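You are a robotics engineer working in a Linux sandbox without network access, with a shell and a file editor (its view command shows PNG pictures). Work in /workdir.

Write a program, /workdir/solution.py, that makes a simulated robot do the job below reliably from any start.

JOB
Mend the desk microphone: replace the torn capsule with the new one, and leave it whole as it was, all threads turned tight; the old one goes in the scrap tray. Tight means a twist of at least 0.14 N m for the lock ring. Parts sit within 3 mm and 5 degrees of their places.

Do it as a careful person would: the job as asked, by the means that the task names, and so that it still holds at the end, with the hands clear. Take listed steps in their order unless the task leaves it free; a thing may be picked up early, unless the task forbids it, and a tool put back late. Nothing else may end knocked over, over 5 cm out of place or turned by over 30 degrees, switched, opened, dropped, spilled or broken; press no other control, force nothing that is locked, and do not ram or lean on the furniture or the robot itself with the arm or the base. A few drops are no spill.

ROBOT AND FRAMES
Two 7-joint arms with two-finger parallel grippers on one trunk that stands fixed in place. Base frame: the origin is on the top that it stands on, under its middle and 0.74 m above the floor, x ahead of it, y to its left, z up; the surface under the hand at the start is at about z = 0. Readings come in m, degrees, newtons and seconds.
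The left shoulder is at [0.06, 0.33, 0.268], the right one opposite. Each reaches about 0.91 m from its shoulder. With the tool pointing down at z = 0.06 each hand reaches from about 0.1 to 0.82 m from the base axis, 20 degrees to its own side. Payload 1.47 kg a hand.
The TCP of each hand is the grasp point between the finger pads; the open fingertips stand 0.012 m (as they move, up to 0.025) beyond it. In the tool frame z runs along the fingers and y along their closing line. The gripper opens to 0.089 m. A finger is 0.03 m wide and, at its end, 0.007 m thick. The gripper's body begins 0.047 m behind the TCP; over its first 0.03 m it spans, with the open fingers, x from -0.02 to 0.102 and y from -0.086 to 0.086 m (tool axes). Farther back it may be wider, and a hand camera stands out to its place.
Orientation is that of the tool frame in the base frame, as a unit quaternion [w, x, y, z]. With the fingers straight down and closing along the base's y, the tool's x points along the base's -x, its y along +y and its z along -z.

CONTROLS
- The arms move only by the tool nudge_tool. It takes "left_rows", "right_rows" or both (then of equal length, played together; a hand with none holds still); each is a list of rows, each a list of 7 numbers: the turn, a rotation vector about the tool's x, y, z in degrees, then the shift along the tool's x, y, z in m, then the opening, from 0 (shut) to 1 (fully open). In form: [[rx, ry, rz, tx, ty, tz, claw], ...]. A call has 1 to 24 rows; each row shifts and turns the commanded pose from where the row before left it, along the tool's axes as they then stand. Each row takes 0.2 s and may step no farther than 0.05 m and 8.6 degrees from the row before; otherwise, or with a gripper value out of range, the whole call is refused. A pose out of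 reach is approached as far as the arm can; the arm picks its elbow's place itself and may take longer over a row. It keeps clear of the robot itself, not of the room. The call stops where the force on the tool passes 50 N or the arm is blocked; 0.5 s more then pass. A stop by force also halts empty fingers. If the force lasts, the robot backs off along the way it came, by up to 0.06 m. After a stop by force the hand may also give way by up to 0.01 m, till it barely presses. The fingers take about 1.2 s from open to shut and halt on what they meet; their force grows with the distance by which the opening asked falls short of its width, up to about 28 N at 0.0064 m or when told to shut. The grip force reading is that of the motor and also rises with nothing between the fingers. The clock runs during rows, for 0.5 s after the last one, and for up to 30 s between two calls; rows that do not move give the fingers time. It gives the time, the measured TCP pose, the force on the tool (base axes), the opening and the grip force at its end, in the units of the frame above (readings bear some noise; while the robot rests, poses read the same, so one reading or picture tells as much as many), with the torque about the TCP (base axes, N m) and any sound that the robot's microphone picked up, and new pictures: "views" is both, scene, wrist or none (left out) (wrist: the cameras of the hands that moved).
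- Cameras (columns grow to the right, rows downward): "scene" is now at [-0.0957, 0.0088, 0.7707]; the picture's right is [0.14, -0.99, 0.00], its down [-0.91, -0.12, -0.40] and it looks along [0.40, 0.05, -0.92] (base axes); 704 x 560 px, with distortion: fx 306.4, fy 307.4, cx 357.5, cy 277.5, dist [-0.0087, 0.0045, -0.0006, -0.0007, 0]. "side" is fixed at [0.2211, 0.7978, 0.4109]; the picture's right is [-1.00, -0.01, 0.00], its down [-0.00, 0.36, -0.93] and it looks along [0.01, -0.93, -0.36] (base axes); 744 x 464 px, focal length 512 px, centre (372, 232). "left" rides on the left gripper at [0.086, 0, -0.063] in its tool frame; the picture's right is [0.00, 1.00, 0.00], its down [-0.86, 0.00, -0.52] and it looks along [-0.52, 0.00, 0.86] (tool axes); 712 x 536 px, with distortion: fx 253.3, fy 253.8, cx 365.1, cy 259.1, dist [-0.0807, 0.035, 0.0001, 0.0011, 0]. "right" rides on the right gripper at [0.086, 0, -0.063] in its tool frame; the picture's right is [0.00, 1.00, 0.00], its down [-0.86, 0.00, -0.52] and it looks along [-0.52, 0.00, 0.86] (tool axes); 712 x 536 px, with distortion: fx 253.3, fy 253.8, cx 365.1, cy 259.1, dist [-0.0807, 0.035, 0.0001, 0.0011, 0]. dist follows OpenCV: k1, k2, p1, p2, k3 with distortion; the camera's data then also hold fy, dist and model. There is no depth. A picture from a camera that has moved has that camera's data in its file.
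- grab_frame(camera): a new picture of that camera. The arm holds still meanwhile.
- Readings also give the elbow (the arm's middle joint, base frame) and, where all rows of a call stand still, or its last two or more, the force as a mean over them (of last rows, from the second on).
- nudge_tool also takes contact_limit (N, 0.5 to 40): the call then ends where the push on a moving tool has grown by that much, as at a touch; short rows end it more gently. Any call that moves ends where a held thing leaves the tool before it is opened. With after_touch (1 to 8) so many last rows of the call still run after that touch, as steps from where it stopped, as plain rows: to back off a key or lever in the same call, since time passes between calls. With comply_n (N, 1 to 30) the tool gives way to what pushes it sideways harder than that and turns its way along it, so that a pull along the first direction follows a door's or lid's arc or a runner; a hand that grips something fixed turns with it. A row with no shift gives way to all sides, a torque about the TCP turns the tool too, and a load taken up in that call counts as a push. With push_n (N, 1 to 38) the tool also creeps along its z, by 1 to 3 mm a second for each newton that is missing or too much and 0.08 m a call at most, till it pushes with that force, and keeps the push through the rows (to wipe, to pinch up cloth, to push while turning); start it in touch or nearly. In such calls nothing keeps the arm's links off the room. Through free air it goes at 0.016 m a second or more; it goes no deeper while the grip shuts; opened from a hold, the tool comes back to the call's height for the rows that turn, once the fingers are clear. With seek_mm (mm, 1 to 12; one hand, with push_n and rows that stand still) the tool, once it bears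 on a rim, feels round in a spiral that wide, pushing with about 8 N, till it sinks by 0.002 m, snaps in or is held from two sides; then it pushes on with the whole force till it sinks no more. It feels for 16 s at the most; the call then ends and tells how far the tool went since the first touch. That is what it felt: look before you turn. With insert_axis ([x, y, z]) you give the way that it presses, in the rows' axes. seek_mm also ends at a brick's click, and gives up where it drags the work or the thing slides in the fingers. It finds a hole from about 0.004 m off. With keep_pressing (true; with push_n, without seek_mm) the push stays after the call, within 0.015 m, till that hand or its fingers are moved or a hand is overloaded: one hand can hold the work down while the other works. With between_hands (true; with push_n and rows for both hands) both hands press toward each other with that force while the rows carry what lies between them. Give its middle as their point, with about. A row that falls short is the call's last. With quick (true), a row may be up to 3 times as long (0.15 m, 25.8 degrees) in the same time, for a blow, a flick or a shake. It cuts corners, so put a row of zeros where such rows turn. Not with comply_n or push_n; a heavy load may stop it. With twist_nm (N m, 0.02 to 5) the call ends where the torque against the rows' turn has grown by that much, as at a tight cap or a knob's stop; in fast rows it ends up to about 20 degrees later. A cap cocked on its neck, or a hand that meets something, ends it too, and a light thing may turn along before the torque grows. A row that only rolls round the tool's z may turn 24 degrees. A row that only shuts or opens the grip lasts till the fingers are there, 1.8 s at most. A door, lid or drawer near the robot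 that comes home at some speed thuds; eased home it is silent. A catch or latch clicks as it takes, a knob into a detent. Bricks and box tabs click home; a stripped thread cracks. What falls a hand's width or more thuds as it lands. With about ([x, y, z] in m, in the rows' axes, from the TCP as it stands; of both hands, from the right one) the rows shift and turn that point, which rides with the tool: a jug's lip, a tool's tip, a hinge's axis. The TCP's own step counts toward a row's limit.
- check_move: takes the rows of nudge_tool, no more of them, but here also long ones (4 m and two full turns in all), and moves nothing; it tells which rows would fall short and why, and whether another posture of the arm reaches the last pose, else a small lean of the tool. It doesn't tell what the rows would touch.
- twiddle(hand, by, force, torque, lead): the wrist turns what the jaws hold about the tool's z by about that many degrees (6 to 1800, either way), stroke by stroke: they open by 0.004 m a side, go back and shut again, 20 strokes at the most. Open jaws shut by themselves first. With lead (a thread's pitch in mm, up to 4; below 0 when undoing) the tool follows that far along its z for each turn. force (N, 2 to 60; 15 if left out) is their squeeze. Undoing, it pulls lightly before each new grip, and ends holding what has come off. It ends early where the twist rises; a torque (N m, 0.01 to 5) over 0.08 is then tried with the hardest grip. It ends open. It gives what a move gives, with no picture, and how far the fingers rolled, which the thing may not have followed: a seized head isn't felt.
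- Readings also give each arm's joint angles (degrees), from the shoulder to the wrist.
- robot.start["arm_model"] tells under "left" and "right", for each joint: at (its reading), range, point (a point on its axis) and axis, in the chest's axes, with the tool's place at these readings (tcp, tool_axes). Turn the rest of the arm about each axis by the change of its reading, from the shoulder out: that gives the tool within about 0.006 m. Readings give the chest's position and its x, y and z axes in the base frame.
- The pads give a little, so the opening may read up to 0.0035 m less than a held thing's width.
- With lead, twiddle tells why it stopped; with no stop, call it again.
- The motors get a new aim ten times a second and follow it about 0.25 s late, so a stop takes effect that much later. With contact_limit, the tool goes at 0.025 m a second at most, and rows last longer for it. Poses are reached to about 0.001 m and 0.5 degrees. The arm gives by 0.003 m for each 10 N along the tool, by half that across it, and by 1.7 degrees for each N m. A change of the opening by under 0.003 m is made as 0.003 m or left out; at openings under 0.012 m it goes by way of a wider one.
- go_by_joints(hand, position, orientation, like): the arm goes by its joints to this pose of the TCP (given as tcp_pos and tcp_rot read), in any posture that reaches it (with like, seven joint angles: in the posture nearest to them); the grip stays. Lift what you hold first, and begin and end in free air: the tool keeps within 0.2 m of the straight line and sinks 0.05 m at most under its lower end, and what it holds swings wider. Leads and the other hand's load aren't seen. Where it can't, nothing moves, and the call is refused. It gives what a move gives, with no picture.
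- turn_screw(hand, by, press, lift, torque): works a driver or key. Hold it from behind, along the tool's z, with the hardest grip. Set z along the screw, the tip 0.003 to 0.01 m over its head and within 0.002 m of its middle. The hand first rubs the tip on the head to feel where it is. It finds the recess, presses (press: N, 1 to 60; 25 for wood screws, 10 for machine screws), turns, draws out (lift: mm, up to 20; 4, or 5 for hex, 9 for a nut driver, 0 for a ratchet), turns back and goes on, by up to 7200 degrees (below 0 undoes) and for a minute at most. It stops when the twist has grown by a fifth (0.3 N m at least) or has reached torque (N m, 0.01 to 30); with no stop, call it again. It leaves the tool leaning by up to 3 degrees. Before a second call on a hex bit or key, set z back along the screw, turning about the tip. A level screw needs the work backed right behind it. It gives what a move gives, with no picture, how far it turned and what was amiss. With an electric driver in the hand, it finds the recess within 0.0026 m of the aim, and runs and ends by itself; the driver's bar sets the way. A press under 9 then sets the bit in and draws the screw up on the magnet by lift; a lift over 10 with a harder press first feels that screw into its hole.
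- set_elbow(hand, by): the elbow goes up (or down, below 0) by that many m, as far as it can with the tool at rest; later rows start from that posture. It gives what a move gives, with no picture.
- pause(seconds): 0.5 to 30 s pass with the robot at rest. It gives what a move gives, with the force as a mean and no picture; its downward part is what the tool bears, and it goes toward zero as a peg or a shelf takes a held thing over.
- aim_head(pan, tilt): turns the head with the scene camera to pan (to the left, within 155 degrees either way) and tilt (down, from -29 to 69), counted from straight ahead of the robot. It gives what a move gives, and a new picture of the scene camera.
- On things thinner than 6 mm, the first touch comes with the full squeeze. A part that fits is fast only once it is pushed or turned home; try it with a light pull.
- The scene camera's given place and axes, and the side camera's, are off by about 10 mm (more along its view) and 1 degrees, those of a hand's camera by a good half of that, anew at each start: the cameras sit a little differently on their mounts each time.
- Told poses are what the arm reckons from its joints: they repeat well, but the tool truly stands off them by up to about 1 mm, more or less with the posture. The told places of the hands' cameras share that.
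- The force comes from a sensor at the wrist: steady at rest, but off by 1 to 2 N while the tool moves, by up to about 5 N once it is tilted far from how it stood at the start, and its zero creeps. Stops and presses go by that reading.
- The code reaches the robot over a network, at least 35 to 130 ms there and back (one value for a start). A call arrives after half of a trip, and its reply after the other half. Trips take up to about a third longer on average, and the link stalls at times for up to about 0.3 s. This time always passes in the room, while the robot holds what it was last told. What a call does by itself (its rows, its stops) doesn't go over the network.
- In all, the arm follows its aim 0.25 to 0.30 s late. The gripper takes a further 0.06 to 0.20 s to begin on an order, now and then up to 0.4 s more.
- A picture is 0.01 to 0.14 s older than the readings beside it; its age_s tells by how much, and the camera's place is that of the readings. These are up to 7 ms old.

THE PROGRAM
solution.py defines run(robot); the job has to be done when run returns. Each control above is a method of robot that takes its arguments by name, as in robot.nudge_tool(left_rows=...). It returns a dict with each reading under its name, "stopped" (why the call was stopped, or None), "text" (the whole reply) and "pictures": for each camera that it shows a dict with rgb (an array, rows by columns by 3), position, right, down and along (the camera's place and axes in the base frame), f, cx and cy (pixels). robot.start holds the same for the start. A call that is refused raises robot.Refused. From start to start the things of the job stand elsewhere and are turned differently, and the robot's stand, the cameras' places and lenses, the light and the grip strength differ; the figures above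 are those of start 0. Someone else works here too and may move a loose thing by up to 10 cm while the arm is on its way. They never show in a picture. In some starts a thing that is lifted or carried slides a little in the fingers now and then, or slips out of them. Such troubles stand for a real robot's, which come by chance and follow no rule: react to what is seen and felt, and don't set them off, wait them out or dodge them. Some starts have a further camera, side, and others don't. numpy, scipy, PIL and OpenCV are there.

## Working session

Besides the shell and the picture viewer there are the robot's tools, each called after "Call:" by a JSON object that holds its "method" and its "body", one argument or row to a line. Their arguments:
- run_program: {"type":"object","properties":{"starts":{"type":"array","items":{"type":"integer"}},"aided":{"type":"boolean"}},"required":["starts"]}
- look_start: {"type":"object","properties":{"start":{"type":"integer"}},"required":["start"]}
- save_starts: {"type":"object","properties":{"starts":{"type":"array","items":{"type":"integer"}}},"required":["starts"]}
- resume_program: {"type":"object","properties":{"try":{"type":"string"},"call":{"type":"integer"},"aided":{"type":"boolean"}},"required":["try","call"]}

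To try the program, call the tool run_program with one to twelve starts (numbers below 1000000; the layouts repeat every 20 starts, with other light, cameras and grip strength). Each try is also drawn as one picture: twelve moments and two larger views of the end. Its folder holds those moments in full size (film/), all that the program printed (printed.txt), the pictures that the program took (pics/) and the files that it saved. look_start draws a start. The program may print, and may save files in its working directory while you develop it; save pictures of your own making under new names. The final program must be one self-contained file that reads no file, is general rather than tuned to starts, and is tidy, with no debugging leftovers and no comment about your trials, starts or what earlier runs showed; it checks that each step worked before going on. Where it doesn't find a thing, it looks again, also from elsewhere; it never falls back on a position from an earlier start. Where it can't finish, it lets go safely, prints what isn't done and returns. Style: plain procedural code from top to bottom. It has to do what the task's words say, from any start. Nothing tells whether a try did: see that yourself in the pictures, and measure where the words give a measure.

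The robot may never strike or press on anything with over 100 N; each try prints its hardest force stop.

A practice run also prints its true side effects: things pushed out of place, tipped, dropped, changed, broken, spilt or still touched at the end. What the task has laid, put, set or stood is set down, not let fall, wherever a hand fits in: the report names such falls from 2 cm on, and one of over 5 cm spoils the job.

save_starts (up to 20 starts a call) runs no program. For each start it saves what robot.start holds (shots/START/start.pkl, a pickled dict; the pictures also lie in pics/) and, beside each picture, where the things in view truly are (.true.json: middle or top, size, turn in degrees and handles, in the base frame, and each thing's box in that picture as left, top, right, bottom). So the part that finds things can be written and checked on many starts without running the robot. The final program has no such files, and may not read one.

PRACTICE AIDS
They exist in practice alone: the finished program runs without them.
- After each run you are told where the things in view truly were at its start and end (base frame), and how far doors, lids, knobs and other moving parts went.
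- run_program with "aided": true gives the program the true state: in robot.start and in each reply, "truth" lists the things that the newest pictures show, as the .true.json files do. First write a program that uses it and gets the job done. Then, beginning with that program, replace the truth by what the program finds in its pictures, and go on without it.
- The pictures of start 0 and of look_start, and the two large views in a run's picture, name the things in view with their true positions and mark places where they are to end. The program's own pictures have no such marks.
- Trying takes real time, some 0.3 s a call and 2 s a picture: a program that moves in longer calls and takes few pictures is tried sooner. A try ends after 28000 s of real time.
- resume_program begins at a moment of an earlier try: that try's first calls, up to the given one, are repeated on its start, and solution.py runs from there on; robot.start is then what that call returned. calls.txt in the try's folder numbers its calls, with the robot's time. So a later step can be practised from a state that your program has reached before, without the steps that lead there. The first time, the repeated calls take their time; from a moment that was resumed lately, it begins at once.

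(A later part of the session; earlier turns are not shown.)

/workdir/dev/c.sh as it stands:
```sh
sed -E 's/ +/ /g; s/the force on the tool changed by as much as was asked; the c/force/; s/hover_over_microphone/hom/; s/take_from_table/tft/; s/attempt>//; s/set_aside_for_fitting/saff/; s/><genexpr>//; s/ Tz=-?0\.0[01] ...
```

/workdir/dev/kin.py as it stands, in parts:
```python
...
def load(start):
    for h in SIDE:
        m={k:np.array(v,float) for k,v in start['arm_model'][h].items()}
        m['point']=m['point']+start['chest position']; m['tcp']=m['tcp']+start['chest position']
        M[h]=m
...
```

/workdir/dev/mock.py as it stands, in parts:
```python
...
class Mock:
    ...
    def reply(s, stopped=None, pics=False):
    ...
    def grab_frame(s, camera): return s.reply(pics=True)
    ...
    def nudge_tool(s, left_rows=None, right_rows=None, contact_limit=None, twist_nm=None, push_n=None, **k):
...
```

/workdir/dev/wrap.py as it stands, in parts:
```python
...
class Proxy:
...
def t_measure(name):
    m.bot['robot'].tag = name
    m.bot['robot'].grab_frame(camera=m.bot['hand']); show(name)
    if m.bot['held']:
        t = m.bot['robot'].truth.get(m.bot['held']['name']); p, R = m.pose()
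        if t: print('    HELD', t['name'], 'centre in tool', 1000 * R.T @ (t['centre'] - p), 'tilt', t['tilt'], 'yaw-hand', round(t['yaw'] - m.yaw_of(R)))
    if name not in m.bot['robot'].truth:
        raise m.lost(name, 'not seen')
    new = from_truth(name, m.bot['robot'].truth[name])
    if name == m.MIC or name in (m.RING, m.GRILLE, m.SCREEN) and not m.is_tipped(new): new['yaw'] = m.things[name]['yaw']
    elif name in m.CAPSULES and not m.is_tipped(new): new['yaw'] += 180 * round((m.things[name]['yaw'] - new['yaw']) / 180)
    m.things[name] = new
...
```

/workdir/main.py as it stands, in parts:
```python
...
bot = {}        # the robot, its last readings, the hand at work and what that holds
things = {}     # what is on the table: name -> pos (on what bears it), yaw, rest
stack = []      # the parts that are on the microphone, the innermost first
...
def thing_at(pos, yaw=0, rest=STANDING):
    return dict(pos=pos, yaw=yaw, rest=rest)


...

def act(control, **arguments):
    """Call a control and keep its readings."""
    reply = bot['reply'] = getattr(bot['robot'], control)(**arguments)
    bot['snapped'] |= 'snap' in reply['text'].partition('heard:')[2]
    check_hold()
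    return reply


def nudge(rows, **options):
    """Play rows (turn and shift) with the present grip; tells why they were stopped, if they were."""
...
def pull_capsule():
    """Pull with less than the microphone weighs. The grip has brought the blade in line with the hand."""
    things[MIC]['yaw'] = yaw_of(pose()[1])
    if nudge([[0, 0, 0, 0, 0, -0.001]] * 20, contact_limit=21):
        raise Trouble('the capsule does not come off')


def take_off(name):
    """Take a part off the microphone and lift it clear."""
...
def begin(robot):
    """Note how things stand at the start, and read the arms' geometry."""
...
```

```bash
cd /workdir && diff -q main.py solution.py; ls runs/058_start461; wc -l runs/058_start461/calls.txt; sed -n 1,5p runs/058_start461/calls.txt | cut -c1-300; ls runs/058_start461/pics/*.png | wc -l
```

```text
calls.txt
film
film.png
pics
printed.txt
solution.py
661 runs/058_start461/calls.txt
1 1.3 s nudge_tool
2 4.8 s go_by_joints
3 6.1 s nudge_tool
4 9.6 s go_by_joints
5 10.8 s aim_head
230
```

View /workdir/runs/058_start461/film.png

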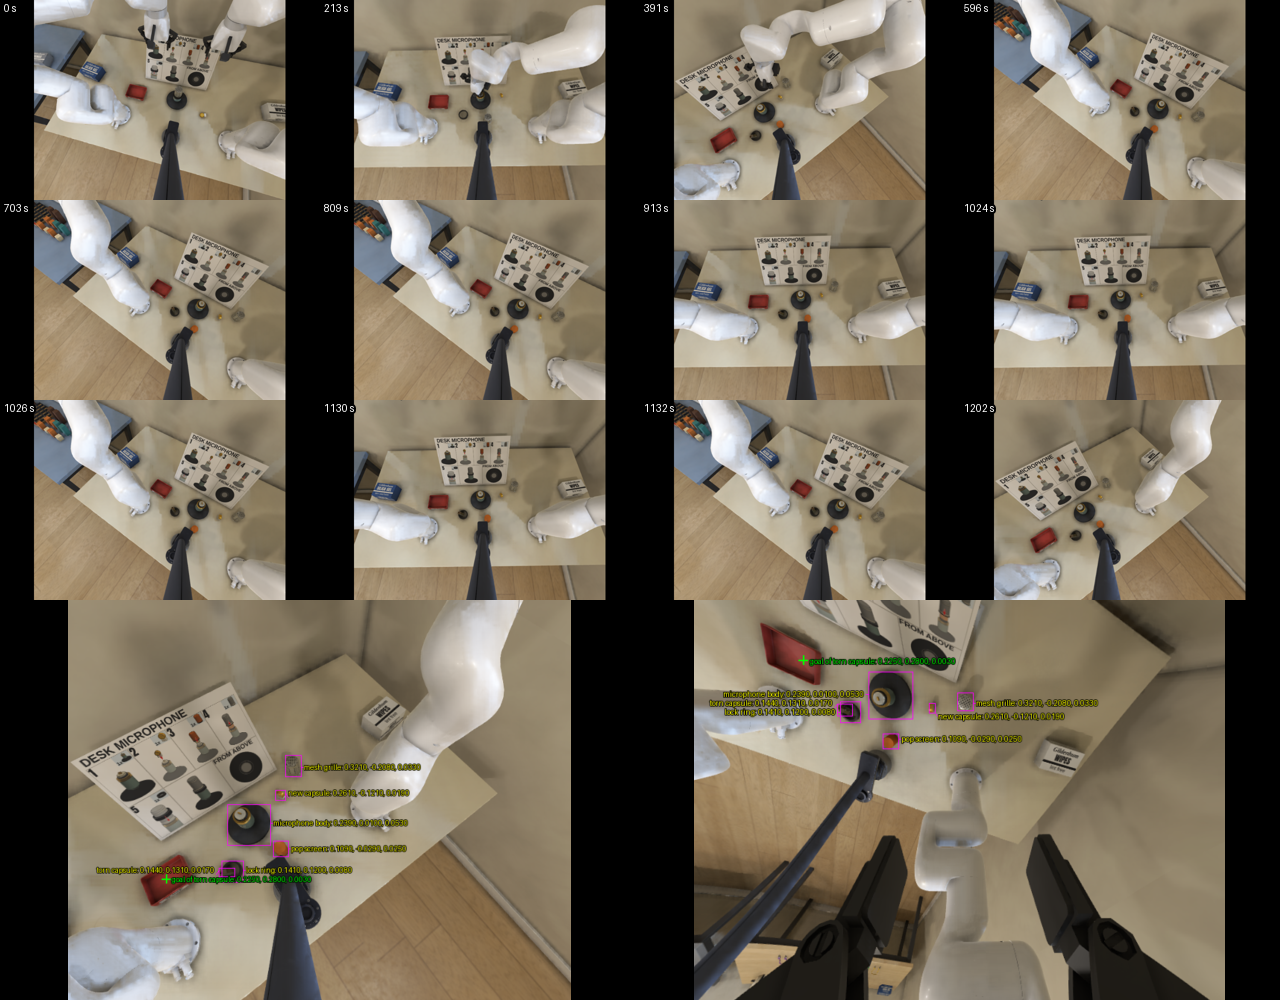

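```bash
cd /workdir && awk '{printf "%s:%s:%s ", $1,$2,$4} END{print ""}' runs/058_start461/calls.txt | sed 's/nudge_tool/n/g; s/go_by_joints/j/g; s/grab_frame/G/g; s/aim_head/H/g' | cut -c1-3600; ls runs/058_start461/pics/*.png | sed 's/.*\///; s/.png//' | head -70 | tr '\n' ' '; cat dev/wrap.py
```

```text
1:1.3:n 2:4.8:j 3:6.1:n 4:9.6:j 5:10.8:H 6:10.9:G 7:13.8:j 8:16.9:j 9:17.0:G 10:18.4:j 11:18.4:G 12:21.9:j 13:22.0:G 14:23.6:j 15:23.7:G 16:27.1:j 17:27.1:G 18:28.5:j 19:28.6:G 20:32.2:j 21:32.2:G 22:35.4:j 23:37.5:j 24:39.6:j 25:42.8:j 26:42.9:G 27:44.2:j 28:44.3:G 29:47.8:j 30:47.9:G 31:49.3:j 32:49.4:G 33:52.8:j 34:52.9:G 35:54.2:j 36:54.3:G 37:56.0:n 38:59.3:j 39:59.3:G 40:61.5:j 41:63.4:j 42:64.4:n 43:66.2:n 44:67.6:n 45:68.6:n 46:70.0:n 47:72.4:j 48:74.6:j 49:75.6:n 50:76.6:n 51:79.0:n 52:80.2:n 53:81.2:n 54:83.0:j 55:83.0:G 56:85.9:j 57:87.9:j 58:90.0:j 59:91.5:n 60:93.8:j 61:93.9:G 62:94.8:n 63:98.2:n 64:99.1:n 65:101.3:n 66:102.1:n 67:104.1:n 68:105.5:n 69:106.4:n 70:109.4:n 71:110.8:n 72:111.7:n 73:112.9:n 74:116.1:n 75:117.0:n 76:118.9:n 77:122.1:n 78:123.5:n 79:124.3:n 80:126.2:n 81:129.4:n 82:130.2:n 83:132.4:n 84:135.4:n 85:136.9:n 86:137.7:n 87:138.9:n 88:142.2:n 89:143.0:n 90:145.0:n 91:148.0:n 92:149.4:n 93:150.3:n 94:151.5:n 95:154.7:n 96:155.6:n 97:157.5:n 98:160.6:n 99:162.0:n 100:167.7:n 101:169.4:j 102:171.2:j 103:172.0:n 104:174.3:n 105:175.8:n 106:176.8:n 107:178.6:n 108:179.9:j 109:180.9:j 110:181.0:G 111:182.1:n 112:184.5:n 113:186.5:n 114:191.5:n 115:193.4:j 116:195.2:j 117:196.0:n 118:196.8:n 119:197.9:n 120:200.5:n 121:202.0:n 122:203.2:n 123:204.6:n 124:207.5:j 125:207.6:G 126:208.5:n 127:211.0:n 128:212.6:n 129:214.1:n 130:215.3:n 131:215.4:G 132:216.7:n 133:217.5:n 134:218.6:j 135:218.7:G 136:222.0:j 137:222.1:G 138:227.7:j 139:227.8:G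 140:231.1:j 141:231.1:G 142:234.5:j 143:234.6:G 144:240.2:j 145:240.3:G 146:243.6:j 147:245.7:j 148:246.8:H 149:246.9:G 150:248.6:H 151:248.7:G 152:250.7:H 153:250.9:G 154:253.1:j 155:255.1:j 156:255.2:G 157:258.6:j 158:258.6:G 159:264.3:j 160:264.4:G 161:267.7:j 162:269.9:j 163:272.1:j 164:274.8:j 165:274.9:G 166:278.2:j 167:278.3:G 168:284.0:j 169:284.1:G 170:286.8:n 171:288.6:j 172:288.7:G 173:289.6:n 174:292.9:n 175:295.0:n 176:296.1:n 177:297.1:n 178:299.7:j 179:301.9:j 180:302.9:n 181:305.3:n 182:306.7:n 183:307.9:n 184:309.8:j 185:309.9:G 186:311.4:n 187:312.8:j 188:312.9:G 189:314.0:n 190:314.1:G 191:315.6:n 192:316.9:j 193:316.9:G 194:317.9:n 195:317.9:G 196:319.1:n 197:321.4:n 198:323.0:n 199:326.3:n 200:327.9:n 201:329.1:n 202:330.0:n 203:331.4:n 204:332.4:j 205:332.5:G 206:333.4:n 207:333.5:G 208:334.9:n 209:337.0:n 210:338.7:n 211:340.3:n 212:341.3:n 213:341.4:G 214:342.7:n 215:343.6:n 216:345.7:j 217:347.9:j 218:348.0:G 219:351.9:j 220:351.9:G 221:358.2:j 222:358.2:G 223:362.1:j 224:362.2:G 225:366.3:j 226:366.4:G 227:372.9:j 228:372.9:G 229:377.0:j 230:379.0:j 231:380.5:H 232:380.6:G 233:382.9:H 234:383.0:G 235:385.9:j 236:388.4:j 237:388.5:G 238:390.7:H 239:390.8:G 240:394.2:j 241:396.4:j 242:398.4:j 243:400.5:j 244:400.6:G 245:404.6:j 246:404.7:G 247:411.0:j 248:411.1:G 249:415.4:j 250:417.4:j 251:419.4:j 252:421.5:j 253:421.6:G 254:425.7:j 255:425.8:G 256:432.3:j 257:432.4:G 258:434.8:n 259:437.7:j 260:437.8:G 261:438.8:n 262:438.8:G 263:439.9:n 264:442.2:n 265:444.0:n 266:445.6:n 267:446.7:n 268:446.8:G 269:448.1:n 270:448.9:n 271:451.1:j 272:453.3:j 273:453.4:G 274:457.3:j 275:457.3:G 276:463.6:j 277:463.6:G 278:467.5:j 279:467.6:G 280:471.7:j 281:471.8:G 282:478.3:j 283:478.4:G 284:482.5:j 285:484.7:j 286:486.2:H 287:486.4:G 288:488.8:H 289:488.9:G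 290:491.8:j 291:494.3:j 292:494.4:G 293:496.6:H 294:496.7:G 295:500.1:j 296:502.3:j 297:504.3:j 298:506.4:j 299:506.5:G 300:510.6:j 301:510.7:G 302:517.2:j 303:517.2:G 304:521.4:j 305:523.6:j 306:525.7:j 307:527.7:j 308:527.8:G 309:531.9:j 310:532.0:G 311:538.5:j 312:538.6:G 313:541.2:n 314:544.2:j 315:544.
000_left 000_right 000_scene 000_side 006_scene 007_scene 011_right 013_right 015_right 018_right 021_right 023_right 026_right 033_left 035_left 038_left 040_left 043_left 045_left 049_left 069_left 077_right 137_right 154_right 161_right 165_right 167_right 170_right 172_right 174_right 177_right 180_scene 181_scene 182_scene 183_scene 184_scene 185_scene 188_left 190_left 193_left 198_right 201_right 203_right 206_right 220_right 224_right 226_right 229_right 231_right 242_right 244_right 250_right 256_right 258_right 260_right 262_right 265_right 267_right 270_scene 271_scene 272_scene 273_scene 276_right 277_scene 278_scene 283_left 285_left 287_left 293_right 295_right """Development wrapper: logs calls, and can replace main's vision by the truth."""
import contextlib, sys, pickle, os, traceback, time, numpy as np
sys.path.insert(0, '/workdir')
import main as m
np.set_printoptions(precision=4, suppress=True, linewidth=200)
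SAVE = True
DROPS = 0
LOW = True
LINES = 6
ALWAYS = []
CARRIES = [(m.NEW, 'prepare'), (m.RING, 'remove'), (m.GRILLE, 'remove'), (m.SCREEN, 'remove'), (m.TORN, 'remove'), (m.TORN, 'scrap'), (m.NEW, 'fit'), (m.SCREEN, 'fit'), (m.GRILLE, 'fit'), (m.RING, 'fit')]
class Proxy:
    def __init__(s, robot):
        s.robot = robot; s.start = robot.start; s.Refused = robot.Refused; s.n = 0; s.truth = {}; s.tag = ''
        s.rng = np.random.default_rng(int(1e4 * abs(sum(robot.start['left_tcp_pos']) + sum(robot.start['pictures']['scene']['position']))) if robot.start.get('pictures', {}).get('scene') else 0)
        s.plan = [CARRIES[i] for i in s.rng.choice(len(CARRIES), DROPS, replace=False)] + list(ALWAYS)
    def drop(s, name, k, fr):
        held = m.bot.get('held')
        if not held or not any(n == held['name'] and st in fr for n, st in s.plan): return None
        h = m.bot['hand']; p, R = m.pose(); part = s.rng.uniform(.1, .9)
        if LOW:
            if name != 'nudge_tool' or fr[-1] != 'move' or fr[-2] not in ('take_off', 'take_from_table'): return None
            v = R.T @ m.UP * s.rng.uniform(.025, .065) / 3; s.n += 1
            s.robot.nudge_tool(**{h + '_rows': [[0, 0, 0, *map(float, v), 0]] * 3}); v = np.zeros(3)
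        elif name == 'go_by_joints':
            q0 = m.reading('joint angles'); q = q0 + part * (np.array(k['like']) - q0); p1, R1 = m.chain(h, q)[2:]; x, y, z, w = m.Rotation.from_matrix(R1).as_quat()
            s.robot.go_by_joints(hand=h, position=p1.tolist(), orientation=[w, x, y, z], like=q.tolist())
            v = np.array(k['position']) - p1; v = R1.T @ v / np.linalg.norm(v) * s.rng.uniform(0, .02); s.n += 1
        elif name == 'nudge_tool' and s.rng.random() < .15 and len(k[h + '_rows']) > 1 and any(k[h + '_rows'][0][3:6]) and not k.get('push_n'):
            rows = k[h + '_rows']; s.robot.nudge_tool(**{**k, h + '_rows': rows[:max(1, int(part * len(rows)))]}); v = np.zeros(3); s.n += 1
        else: return None
        s.plan = [(n, st) for n, st in s.plan if not (n == held['name'] and st in fr)]
        c = (held['width'] + .012) / .089
        r = s.robot.nudge_tool(**{h + '_rows': [[0, 0, 0, *map(float, v), c]] * 3 + [[0] * 6 + [c]] * 2 + [[0] * 7]})
        print('DROPPED', held['name'], 'in', '>'.join(fr[1:3] + fr[-2:]), 'at', np.round(r[h + '_tcp_pos'], 2), [l for l in r['text'].split('\n') if 'heard' in l])
        return dict(r, stopped='the held thing left the tool')
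    def __getattr__(s, name):
        def f(**k):
            fr = [x.name for x in traceback.extract_stack()[:-1] if x.filename.endswith('main.py') and x.name not in ('act', 'nudge', 'run', 'stay')]
            try:
                r = s.drop(name, k, fr) or getattr(s.robot, name)(**k)
            except s.robot.Refused as e:
                s.n += 1; print(s.n, 'REFUSED', name, '>'.join(fr), str(e)[:200], 'from', m.reading('joint angles'), 'to', np.round(k.get('like', 0), 1)); raise
            s.n += 1
            h = k.get('hand') or ('left' if 'left_rows' in k else 'right' if 'right_rows' in k else m.bot['hand'])
            o = {a: b for a, b in k.items() if a not in ('left_rows', 'right_rows', 'hand', 'position', 'orientation', 'like')}
            if h + '_tcp_pos' in r:
                snd = [l for l in r['text'].split('\n') if 'heard' in l]
                w, x, y, z = r[h + '_tcp_rot']; R = m.Rotation.from_quat([x, y, z, w]).as_matrix()
                print(f"{s.n} [{r['clock']:.0f}] {h[0]} {'>'.join(fr[-4:])} {' '.join(f'{a}={b}' for a, b in o.items())} p={np.array(r[h+'_tcp_pos'])} y={m.yaw_of(R):.0f} F={r[h+'_contact_force']} Tz={r[h+'_wrist_torque'][2]} op={r[h+'_opening']}",
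                      ('STOP ' + r['stopped'].split('): ')[-1][:60]) if r['stopped'] else '', *snd, 'SHORT' if 'short' in r['text'] else '')
            if 'truth' in r and r.get('pictures'):
                s.truth = {t['name']: {'centre': t.get('top'), 'tilt': 0, 'foot_top_z': 0, **t} for t in r['truth']}
            if SAVE and r.get('pictures'):
                for cam, pic in r['pictures'].items():
                    meta = dict(cam=cam, call=s.n, where=fr, truth=r.get('truth'), stack=list(m.stack), held=m.bot['held'], things={a: dict(b) for a, b in m.things.items()},
                                reply={a: b for a, b in {**m.bot['reply'], **r}.items() if a not in ('pictures', 'truth')}, pic={a: b for a, b in pic.items() if a != 'rgb'}, tag=s.tag, mounts=dict(m.bot['mounts']), fitter=m.bot.get('fitter'))
                    pickle.dump(meta, open(f'meta_{s.n + 1:03d}_{cam}.pkl', 'wb'))
            return r
        return f

def from_truth(name, t):
    c = m.at_height(t['centre'], 0)
    if name == m.LEAFLET:
        return m.thing_at(c - m.heading(t['yaw'] + 90) * t['size'][1] / 2, t['yaw'])
    if name in (m.MIC, m.TRAY):
        return m.thing_at(c, t['yaw'])
    if 45 < t['tilt'] < 135:
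        edge = name in m.CAPSULES and (t['rest'] == m.ON_EDGE if 'rest' in t else abs(t['tilt'] - 80) < 2.5 and t['centre'][2] > .011)
        u = t.get('u', t['yaw'] - 90 * (not edge) + 180 * edge)
        return m.thing_at(c + (m.PARTS[name]['waist'] - m.PARTS[name]['height'] / 2) * m.heading(u), u, m.ON_EDGE if edge else m.LYING)
    return m.thing_at(c, t['yaw'], m.UPSIDE_DOWN if t['tilt'] > 90 else m.STANDING)
def show(name):
    t = m.bot['robot'].truth.get(name)
    print('    TRUTH', name, t and (t['centre'], 'yaw', t['yaw'], 'tilt', t['tilt'], t['foot_top_z']))
def t_survey(_):
    m.act('aim_head', pan=0, tilt=66)
    T = m.bot['robot'].truth
    import layouts
    L = min((layouts.truth(i) for i in range(20)), key=lambda L: np.linalg.norm(np.array(L[m.MIC]['centre']) - T[m.MIC]['centre']))
    T = {**L, **T}
    for hand in m.SIDE: m.raise_arm(hand)
    for n in (m.MIC, m.TRAY, m.LEAFLET, m.NEW):
        show(n); m.things[n] = from_truth(n, T[n])
    m.things[m.MIC]['yaw'] = None
def t_measure(name):
    m.bot['robot'].tag = name
    m.bot['robot'].grab_frame(camera=m.bot['hand']); show(name)
    if m.bot['held']:
        t = m.bot['robot'].truth.get(m.bot['held']['name']); p, R = m.pose()
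        if t: print('    HELD', t['name'], 'centre in tool', 1000 * R.T @ (t['centre'] - p), 'tilt', t['tilt'], 'yaw-hand', round(t['yaw'] - m.yaw_of(R)))
    if name not in m.bot['robot'].truth:
        raise m.lost(name, 'not seen')
    new = from_truth(name, m.bot['robot'].truth[name])
    if name == m.MIC or name in (m.RING, m.GRILLE, m.SCREEN) and not m.is_tipped(new): new['yaw'] = m.things[name]['yaw']
    elif name in m.CAPSULES and not m.is_tipped(new): new['yaw'] += 180 * round((m.things[name]['yaw'] - new['yaw']) / 180)
    m.things[name] = new
def t_measure_blade():
    m.bot['robot'].tag = 'blade'
    m.bot['robot'].grab_frame(camera=m.bot['hand']); show(m.MIC)
    m.things[m.MIC]['yaw'] = m.bot['robot'].truth[m.MIC]['yaw'] + (np.random.choice([-5, 5]) if m.TORN in m.stack else 0)
def t_measure_held_ring(): pass
def t_search(name):
    m.bot['robot'].tag = 'search ' + name
    m.bot['robot'].grab_frame(camera=m.bot['hand']); show(name)
    for h in (m.bot['hand'], m.other(m.bot['hand'])): m.raise_arm(h)
    m.bot['working'] = None
    m.bot['robot'].grab_frame(camera='scene'); show(name)
    t = m.bot['robot'].truth.get(name)
    if name in m.stack: m.stack.remove(name)
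    if name in m.PARTS and (t is None or t['foot_top_z'][0] > 0.05): m.stack.append(name); del m.things[name]
    else: m.things[name] = from_truth(name, t)
    m.use(m.bot['fitter'])
def t_calibrate():
    hand = m.bot['hand']; m.bot['mounts'][hand] = 0
    middle = m.yaws_for(hand, m.things[m.MIC]['pos'])[0]
    for turn, height in ((-120, .3), (-120, m.HOVER), (0, m.HOVER), (0, .3), (120, .3), (120, m.HOVER)):
        m.fly_over(m.things[m.MIC]['pos'], height, [middle + turn + d for d in (0, -25, 25, -50, 50)]); t_measure(m.MIC)
def pull_capsule():
    m.things[m.MIC]['yaw'] = m.yaw_of(m.pose()[1])
    for limit in (7, 11, 15, 18, 21):
        if not m.nudge([[0, 0, 0, 0, 0, -0.001]] * 16, contact_limit=limit): print('PULL below', limit); return
    raise m.Trouble('the capsule does not come off')
WORD = {m.STANDING: '', m.LYING: 'lying', m.ON_EDGE: 'on edge', m.UPSIDE_DOWN: 'upside down'}
def error(name, t, T):
    """centre error in mm, yaw error, same rest"""
    g = from_truth(name, T); c = t['pos']
    if name in m.PARTS: R, foot = m.frame(name, t); c = foot + R[:, 2] * m.PARTS[name]['height'] / 2
    dy = 0 if m.is_round(name, t) else (t['yaw'] - g['yaw'] + 90) % 180 - 90
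    return 1000 * (c - T['centre'])[:2], dy, g['rest'] == t['rest'] or not m.is_tipped(g) and not m.is_tipped(t)
def seen(name, t):
    T = m.bot['robot'].truth.get(name)
    if t is None or T is None or name == m.LEAFLET:
        print('    SEEN' if t else 'UNSEEN', name, t and (t['pos'], round(float(t['yaw'])), WORD[t['rest']], round(float(t.get('score', 0)), 2)), 'truth', T and (T['centre'], T['tilt'])); return
    e, dy, same = error(name, t, T)
    bad = not same or abs(dy) > 12 or np.linalg.norm(e) > (5 if m.bot['hand'] in m.bot['mounts'] and m.bot['working'] else 50)
    print('MISSEEN' if bad else '    SEEN', name, 'err %.1f %.1f yaw %.1f' % (*e, dy), WORD[t['rest']], 'truth', T['centre'], 'tilt', T['tilt'])
    if m.bot['held']:
        t = m.bot['robot'].truth.get(m.bot['held']['name']); p, R = m.pose()
        if t: print('    HELD', t['name'], 'centre in tool', (1000 * R.T @ (t['centre'] - p)).round(1), 'tilt', t['tilt'], 'yaw-hand', round(t['yaw'] - m.yaw_of(R)))
def watch():
    find, blade = m.find, m.measure_blade
    def w_find(view, name, *a):
        t = find(view, name, *a); seen(name, t); return t
    def w_blade():
        before = m.things[m.MIC]['yaw']; blade(); T = m.bot['robot'].truth.get(m.MIC)
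        if T: print('    SEEN blade err %.1f' % ((m.things[m.MIC]['yaw'] - T['yaw'] + 90) % 180 - 90), 'before', before and round((before - T['yaw'] + 90) % 180 - 90, 1))
    m.find, m.measure_blade = w_find, w_blade
def aided(*names):
    for n in names: setattr(m, n, globals()['t_' + n])
    m.STEPS[1] = (m.survey, *m.STEPS[1][1:])
def run(robot, log='log.txt'):
    t0 = time.process_time()
    P = Proxy(robot); out = sys.stdout
    with open(log, 'w', buffering=1) as f, contextlib.redirect_stdout(f):
        try:
            m.run(P)
        except Exception:
            traceback.print_exc(file=sys.stdout)
        print('END calls', P.n, 'clock %.0f' % m.bot['reply']['clock'], 'cpu %.0f' % (time.process_time() - t0))
    L = [l.rstrip()[:150] for l in open(log) if l.strip() and not l[0].isdigit() and not l.startswith(('    TRUTH', '    HELD', '    SEEN', 'PULL'))]
    print('\n'.join(L[-LINES:]))
def restore(robot, run, call):
    """Set main's state as it was at the last picture before this call of an earlier try."""
    import glob
    f = max((f for f in glob.glob(f'/workdir/runs/{run}/meta_*.pkl') if int(f.split('_')[-2]) <= call + 1), key=lambda f: int(f.split('_')[-2]))
    d = pickle.load(open(f, 'rb')); start = pickle.load(open('/workdir/shots/0/start.pkl', 'rb')); P = Proxy(robot); P.n = call
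    m.bot.update(robot=P, reply=robot.start, arms={}, mounts=dict(d.get('mounts', {})), claw=dict.fromkeys(m.SIDE, 1.0), working=d['cam'], hand=d['cam'], fitter=d.get('fitter', d['cam']), held=d['held'], snapped=False, failed=[], missed={}, fallen=set(), offered=set(), taken_at={})
    m.things.clear(); m.things.update(d['things']); m.stack[:] = d['stack']
    for hand in m.SIDE:
        arm = m.bot['arms'][hand] = {key: np.array(value, float) for key, value in start['arm_model'][hand].items()}
        arm['point'] += start['chest position']; arm['tcp'] += start['chest position']
        m.bot['claw'][hand] = robot.start[hand + '_opening'] / .089 if robot.start[hand + '_grip_force'] < 8 else 0
    return P
```

```bash
cd /workdir && python3 - <<'EOF'
from PIL import Image
d='runs/058_start461/pics/'
names=['226_right','229_right','231_right','242_right','244_right','250_right']
W=Image.new('RGB',(3*534,2*402))
for i,n in enumerate(names):
    W.paste(Image.open(d+n+'.png').resize((534,402)),(i%3*534,i//3*402))
W.save('/tmp/a461.png')
EOF
cat > solution.py <<'EOF'
def run(robot):
    s=robot.start
    print(s['text'][:900])
    r=robot.nudge_tool(right_rows=[[0,0,0,0,0,-0.001,0]]*20, contact_limit=21)
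    print(r['text'][:1200]); print([(t['name'],t.get('centre')) for t in r.get('truth',[])])
    r=robot.grab_frame(camera='right'); print([(t['name'],t.get('centre')) for t in r.get('truth',[])])
EOF
```

```text
(no output)
```

View /tmp/a461.png

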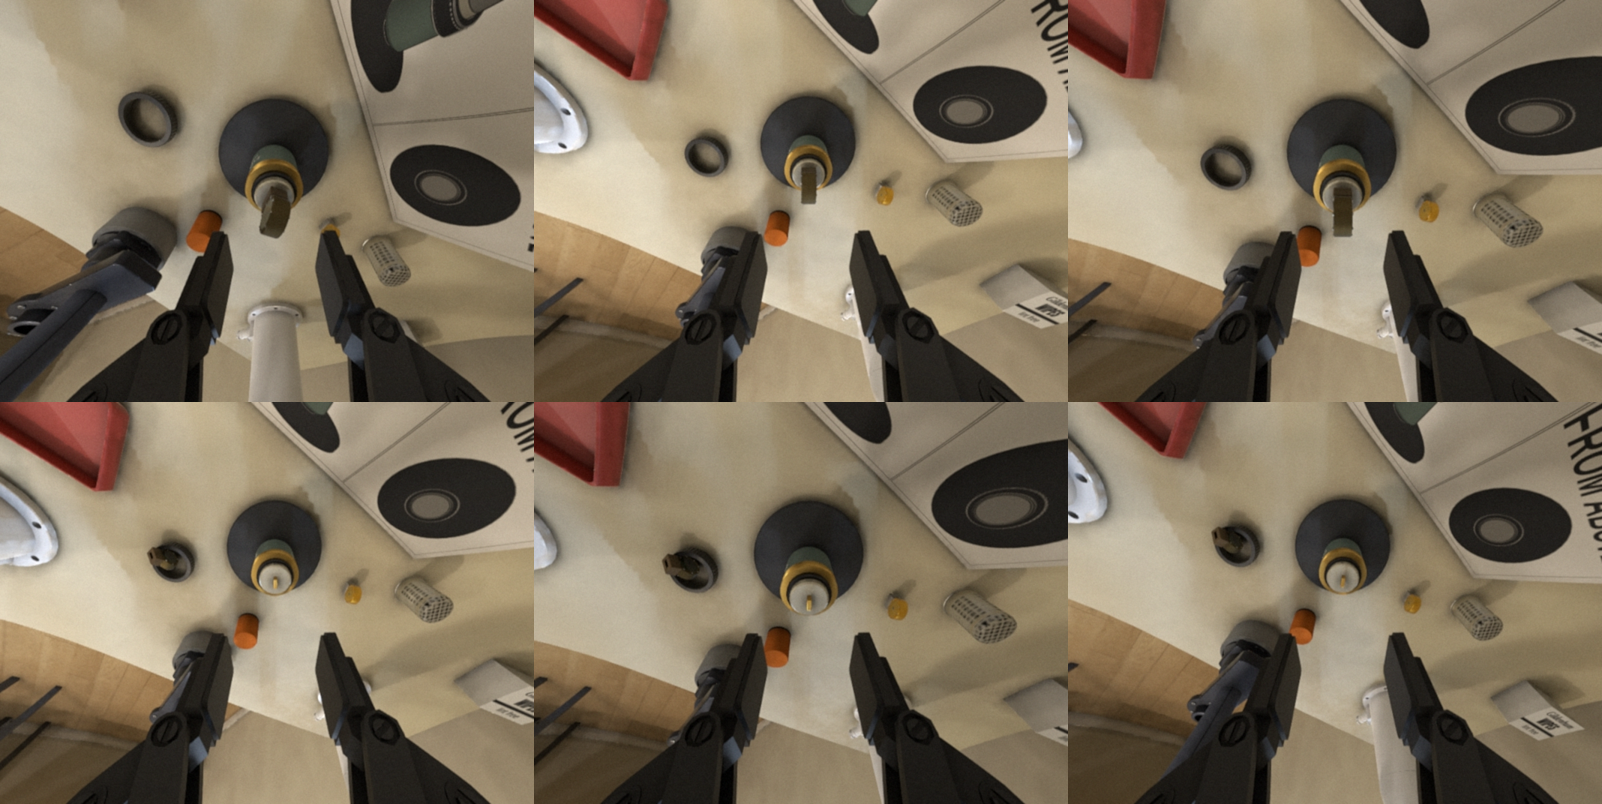

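Call:
{"method": "resume_program", "body": {
  "try": "058_start461",
  "call": 198,
  "aided": true
}}

```text
start 461: the program ran to its end; ended at 326 s after 2 calls; force stops 0; side effects: cm capsule torn is still touched; picture: runs/059_start461/film.png
truly, at the start (base frame, m): microphone body middle [0.241, 0.013, 0.053], turned -142.0 degrees; mesh grille middle [0.241, 0.013, 0.119], turned -142.0 degrees; new capsule middle [0.179, -0.162, 0.007], turned -166.0 degrees; lock ring middle [0.241, 0.013, 0.085], turned -142.0 degrees; scrap tray top [0.225, 0.28, 0.003], turned -90.0 degrees; microphone leaflet middle [0.449, 0.048, 0.133], turned -89.0 degrees; scrap tray middle [0.225, 0.28, 0.013], turned -90.0 degrees
truly, at the end (base frame, m): microphone body middle [0.239, 0.01, 0.053], turned -144.0 degrees; pop screen middle [0.109, -0.029, 0.025], turned 139.0 degrees; mesh grille middle [0.321, -0.208, 0.033], turned -128.0 degrees; new capsule middle [0.261, -0.121, 0.019], turned -156.0 degrees; lock ring middle [0.14, 0.119, 0.008], turned -89.0 degrees; torn capsule middle [0.24, 0.014, 0.125], turned -144.0 degrees; scrap tray top [0.225, 0.28, 0.003], turned -90.0 degrees; microphone leaflet middle [0.449, 0.048, 0.133], turned -89.0 degrees; scrap tray middle [0.225, 0.28, 0.013], turned -90.0 degrees
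clock: 323.0
left_tcp_pos: [0.1943, -0.038, 0.9001]
left_tcp_rot: [0.349, 0.65, -0.455, 0.498]
left_contact_force: [-3.0, -2.8, 1.4]
left_mean force: [-2.97, -2.8, 1.37]
left_wrist_torque: [0.24, -0.07, 0.67]
left_opening: 0.0517
left_grip_force: 0.0
left_joint angles: [67.4, -9.8, 1.5, 44.6, 1.2, 70.3, -0.4]
left_elbow: [0.059, 0.328, 0.5662]
right_tcp_pos: [0.2404, 0.0127, 0.1354]
right_tcp_rot: [0.001, 0.948, 0.317, 0.0]
right_contact_force: [1.5, -2.4, 0.4]
right_mean force: [0.79, -1.22, 0.29]
right_wrist_torque: [0.03, 0.0, 0.39]
right_opening: 0.0125
right_grip_force: 28.1
right_joint angles: [58.2, -7.9, 4.1, 142.0, 0.7, 45.9, 24.7]
right_elbow: [0.0631, -0.318, 0.565]
right joints allow a turn about the tool's z of: [150.0, -200.0]
chest position: [0.0001, 0.0001, 0.2678]
chest axes: [[1.0, 0.0, 0.0], [0.0, 1.0, 0.0], [0.0, 0.0, 1.0]]
head pan, tilt: [-34.9, 65.9]
clock: 326.3
left_tcp_pos: [0.1942, -0.038, 0.9001]
left_tcp_rot: [0.349, 0.65, -0.455, 0.498]
left_contact_force: [-3.0, -2.8, 1.3]
left_wrist_torque: [0.23, -0.08, 0.68]
left_opening: 0.0517
left_grip_force: 0.1
left_joint angles: [67.4, -9.8, 1.5, 44.6, 1.2, 70.3, -0.4]
left_elbow: [0.059, 0.328, 0.5662]
right_tcp_pos: [0.2399, 0.0139, 0.1423]
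right_tcp_rot: [0.002, 0.951, 0.31, 0.0]
right_contact_force: [-0.2, -2.1, 9.2]
right_wrist_torque: [-0.03, -0.03, 0.0]
right_opening: 0.012
right_grip_force: 28.2
right_joint angles: [58.0, -8.4, 4.4, 141.2, 0.7, 47.4, 25.8]
right_elbow: [0.061, -0.32, 0.5659]
right joints allow a turn about the tool's z of: [150.0, -200.0]
chest position: [0.0001, 0.0001, 0.2678]
chest axes: [[1.0, 0.0, 0.0001], [0.0, 1.0, 0.0], [-0.0001, 0.0, 1.0]]
head pan, tilt: [-34.9, 65.9]
heard: pop
stopped in row 13 (right hand): the force on the tool changed by as much as was asked; the commanded pose now lies on the row's line, as far along as the tool got
[('microphone body', [0.239, 0.01, 0.053]), ('mesh grille', [0.321, -0.208, 0.033]), ('new capsule', [0.261, -0.121, 0.019]), ('lock ring', [0.14, 0.119, 0.008]), ('scrap tray', None), ('microphone leaflet', [0.449, 0.048, 0.133]), ('scrap tray', [0.225, 0.28, 0.013])]
[('microphone body', [0.239, 0.01, 0.053]), ('pop screen', [0.109, -0.029, 0.025]), ('mesh grille', [0.321, -0.208, 0.033]), ('new capsule', [0.261, -0.121, 0.019]), ('lock ring', [0.14, 0.119, 0.008]), ('torn capsule', [0.24, 0.014, 0.125]), ('scrap tray', None), ('microphone leaflet', [0.449, 0.048, 0.133]), ('scrap tray', [0.225, 0.28, 0.013])]
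```

```bash
cd /workdir && python3 - <<'EOF'
s=open('main.py').read()
def rep(a,b):
    global s
    assert s.count(a)==1,(a,s.count(a))
    s=s.replace(a,b)
rep('''def act(control, **arguments):
''','''def heard(sound):
    return sound in bot['reply']['text'].partition('heard:')[2].partition('\\n')[0]


def act(control, **arguments):
''')
rep('''    bot['snapped'] |= 'snap' in reply['text'].partition('heard:')[2]
''','''    bot['snapped'] |= heard('snap')
''')
rep('''    """Pull with less than the microphone weighs. The grip has brought the blade in line with the hand."""
''','''    """Pull with less than the microphone weighs; the capsule may pop off just as that force stops the hand.
    The grip has brought the blade in line with the hand."""
''')
rep('''    if nudge([[0, 0, 0, 0, 0, -0.001]] * 20, contact_limit=21):
''','''    if nudge([[0, 0, 0, 0, 0, -0.001]] * 20, contact_limit=21) and not heard('pop'):
''')
open('main.py','w').write(s)
EOF
awk 'length>120' main.py; cp main.py dev/main_v13.py
grep -h -o "heard:.*" runs/05[0-7]*/log.txt | sed 's/ SHORT//' | sort | uniq -c | sort -rn | head -20
echo; grep -h "pull_capsule" runs/0[3-5]*/log.txt | grep -c .; grep -h "pull_capsule" runs/0[3-5]*/log.txt | grep -c "STOP";  grep -h "pull_capsule" runs/0[3-5]*/log.txt | grep -v -c "pop"; grep "pull_capsule" runs/0[3-5]*/log.txt | grep -v "pop" | cut -c1-260 | head; cp dev/sol_dev.py solution.py; cat solution.py
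```

```text
     13 heard: snap 
     13 heard: pop 
      2 heard: thud 

125
1
4
runs/039_start133/log.txt:180 [288] r attempt>remove>take_off>pull_capsule contact_limit=21 p=[ 0.1659 -0.072   0.1554] y=-96 F=[-0.1, 0.0, -0.5] Tz=-0.01 op=0.0119  
runs/040_start147/log.txt:170 [275] r attempt>remove>take_off>pull_capsule contact_limit=21 p=[0.2706 0.0949 0.1549] y=-78 F=[0.2, 0.5, 0.1] Tz=-0.01 op=0.012  
runs/040_start152/log.txt:241 [357] r attempt>remove>take_off>pull_capsule contact_limit=21 p=[0.0484 0.1654 0.1553] y=112 F=[-0.3, -0.2, -0.4] Tz=-0.01 op=0.0121  
runs/040_start155/log.txt:165 [255] r attempt>remove>take_off>pull_capsule contact_limit=21 p=[ 0.2399 -0.018   0.1549] y=-136 F=[0.4, 0.0, -0.8] Tz=-0.01 op=0.012  
import sys; sys.path.insert(0,'/workdir/dev'); import wrap
wrap.watch(); wrap.LINES = 4; run = wrap.run
```

```bash
cd /workdir && grep -h -o "heard:.*" runs/*/log.txt | sed 's/ SHORT//' | sort | uniq -c | sort -rn | head -20; grep -A3 -B1 "pull_capsule.*STOP" runs/0[3-5]*/log.txt | cut -c1-280
```

```text
    144 heard: pop 
    132 heard: snap 
     30 heard: thud 
     25 heard: thud']
      4 heard: thud, thud']
      4 heard: thud, thud 
runs/042_start177/log.txt-125 [211] r take_off>close_on_microphone>close_on>jaws  p=[ 0.317  -0.0349  0.1346] y=138 F=[-1.4, -2.7, 0.9] Tz=0.45 op=0.0128  
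runs/042_start177/log.txt:126 [214] r attempt>remove>take_off>pull_capsule contact_limit=21 p=[ 0.3207 -0.0311  0.1424] y=137 F=[-1.8, -1.4, 7.1] Tz=0.01 op=0.0121 STOP the force on the tool changed by as much as was asked; the c heard: pop 
runs/042_start177/log.txt-Could not pull off the torn capsule yet: the capsule does not come off.
runs/042_start177/log.txt-127 [216] r attempt>draw_back>jaws  p=[ 0.3204 -0.0313  0.1424] y=137 F=[0.3, 0.0, -0.1] Tz=0.01 op=0.032  
runs/042_start177/log.txt-128 [217] r attempt>draw_back>rise>move  p=[ 0.3177 -0.0338  0.2068] y=137 F=[0.1, -0.1, -0.2] Tz=0.01 op=0.032  heard: thud 
```

Call:
{"method": "run_program", "body": {
  "starts": [461],
  "aided": true
}}

```text
start 461: the program ran to its end; ended at 531 s after 282 calls; force stops 0; side effects: none; picture: runs/060_start461/film.png
truly, at the start (base frame, m): microphone body middle [0.241, 0.013, 0.053], turned -142.0 degrees; mesh grille middle [0.241, 0.013, 0.119], turned -142.0 degrees; new capsule middle [0.179, -0.162, 0.007], turned -166.0 degrees; lock ring middle [0.241, 0.013, 0.085], turned -142.0 degrees; scrap tray top [0.225, 0.28, 0.003], turned -90.0 degrees; microphone leaflet middle [0.449, 0.048, 0.133], turned -89.0 degrees; scrap tray middle [0.225, 0.28, 0.013], turned -90.0 degrees
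truly, at the end (base frame, m): microphone body middle [0.24, 0.01, 0.053], turned -144.0 degrees; mesh grille middle [0.241, 0.01, 0.119], turned -152.0 degrees; new capsule middle [0.24, 0.01, 0.117], turned -143.0 degrees; lock ring middle [0.24, 0.01, 0.085], turned -138.0 degrees; torn capsule middle [0.226, 0.28, 0.023], turned -105.0 degrees; scrap tray top [0.225, 0.281, 0.003], turned -90.0 degrees
The microphone is mended.
END calls 282 clock 531 cpu 16
```

```bash
cd /workdir && grep -A3 -B1 "pull_capsule" runs/060_start461/log.txt | sh dev/c.sh 220; grep -h -B1 "pull_capsule" runs/0[3-5]*/log.txt | grep -o "close_on.*" | grep -o "Tz=[-0-9.]*" | sed 's/Tz=//; s/-//' | sort -n | awk '{a[NR]=$1} END{print NR, a[int(NR*.5)], a[int(NR*.75)], a[int(NR*.9)], a[NR]}'
```

```text
146 [239] r take_off>close_on_microphone>close_on>jaws p=[0.2406 0.0125 0.1354] y=-143 Tz=0.41 op=0.0125 
147 [244] r remove>take_off>pull_capsule contact_limit=21 p=[0.2408 0.013 0.155 ] y=-144 op=0.012 heard: pop 
148 [248] r remove>take_off>move contact_limit=10 p=[0.2406 0.013 0.2404] y=-144 op=0.012 
149 [250] r look_at>fly_over>travel>swing p=[0.2239 0.2744 0.2152] y=-105 op=0.012 
 SEEN scrap tray err 0.9 0.2 yaw 0.6 truth [0.225, 0.28, 0.013] tilt 0
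125 0.34 0.43 0.45 0.49
```

```bash
cd /workdir && cat > solution.py <<'EOF'
import sys, pickle; sys.path.insert(0,'/workdir/dev'); import wrap, numpy as np
m = wrap.m
def run(robot):
    P = wrap.Proxy(robot); wrap.SAVE = False
    P.start = dict(robot.start, arm_model=pickle.load(open('/workdir/shots/0/start.pkl','rb'))['arm_model'])
    m.begin(P); m.bot.update(hand='right', working='right', fitter='right'); m.bot['claw']['right'] = 0
    m.things[m.MIC] = m.thing_at(np.array([.24, .013, 0])); m.stack[:] = [m.TORN]
    m.reach_for = m.close_on_microphone = lambda name: None
    try:
        m.take_off(m.TORN)
    except m.Trouble as t:
        print('TROUBLE', t)
    print(m.bot['held'], m.stack)
EOF
```

```text
(no output)
```

Call:
{"method": "resume_program", "body": {
  "try": "058_start461",
  "call": 198,
  "aided": true
}}

```text
start 461: the program ran to its end; ended at 332 s after 3 calls; force stops 0; side effects: cm capsule torn is still touched; picture: runs/061_start461/film.png
truly, at the start (base frame, m): microphone body middle [0.241, 0.013, 0.053], turned -142.0 degrees; mesh grille middle [0.241, 0.013, 0.119], turned -142.0 degrees; new capsule middle [0.179, -0.162, 0.007], turned -166.0 degrees; lock ring middle [0.241, 0.013, 0.085], turned -142.0 degrees; scrap tray top [0.225, 0.28, 0.003], turned -90.0 degrees; microphone leaflet middle [0.449, 0.048, 0.133], turned -89.0 degrees; scrap tray middle [0.225, 0.28, 0.013], turned -90.0 degrees
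truly, at the end (base frame, m): microphone body middle [0.239, 0.01, 0.053], turned -144.0 degrees; pop screen middle [0.109, -0.029, 0.025], turned 139.0 degrees; mesh grille middle [0.321, -0.208, 0.033], turned -128.0 degrees; new capsule middle [0.261, -0.121, 0.019], turned -156.0 degrees; lock ring middle [0.14, 0.119, 0.008], turned -89.0 degrees; torn capsule middle [0.24, 0.014, 0.221], turned -144.0 degrees; scrap tray top [0.225, 0.28, 0.003], turned -90.0 degrees; microphone leaflet middle [0.449, 0.048, 0.133], turned -89.0 degrees; scrap tray middle [0.225, 0.28, 0.013], turned -90.0 degrees
1 [326] r take_off>pull_capsule contact_limit=21 p=[0.2399 0.0139 0.1423] y=-144 F=[-0.2, -2.1, 9.2] Tz=0.0 op=0.012 STOP the force on the tool changed by as much as was asked; the c heard: pop 
2 [331] r take_off>move contact_limit=10 p=[0.2405 0.0134 0.2359] y=-144 F=[0.1, -0.2, 0.2] Tz=-0.01 op=0.012  
3 [332] r take_off>move>move contact_limit=10 p=[0.2395 0.0141 0.2389] y=-144 F=[0.0, -0.3, 0.1] Tz=-0.01 op=0.012  
{'name': 'torn capsule', 'anchor': array([ 0.    , -0.0001,  0.037 ]), 'width': 0.012, 'rest': (0, 0), 'lean': 0, 'twist': 0} []
```

```bash
cd /workdir && cp main.py solution.py
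```

```text
(no output)
```

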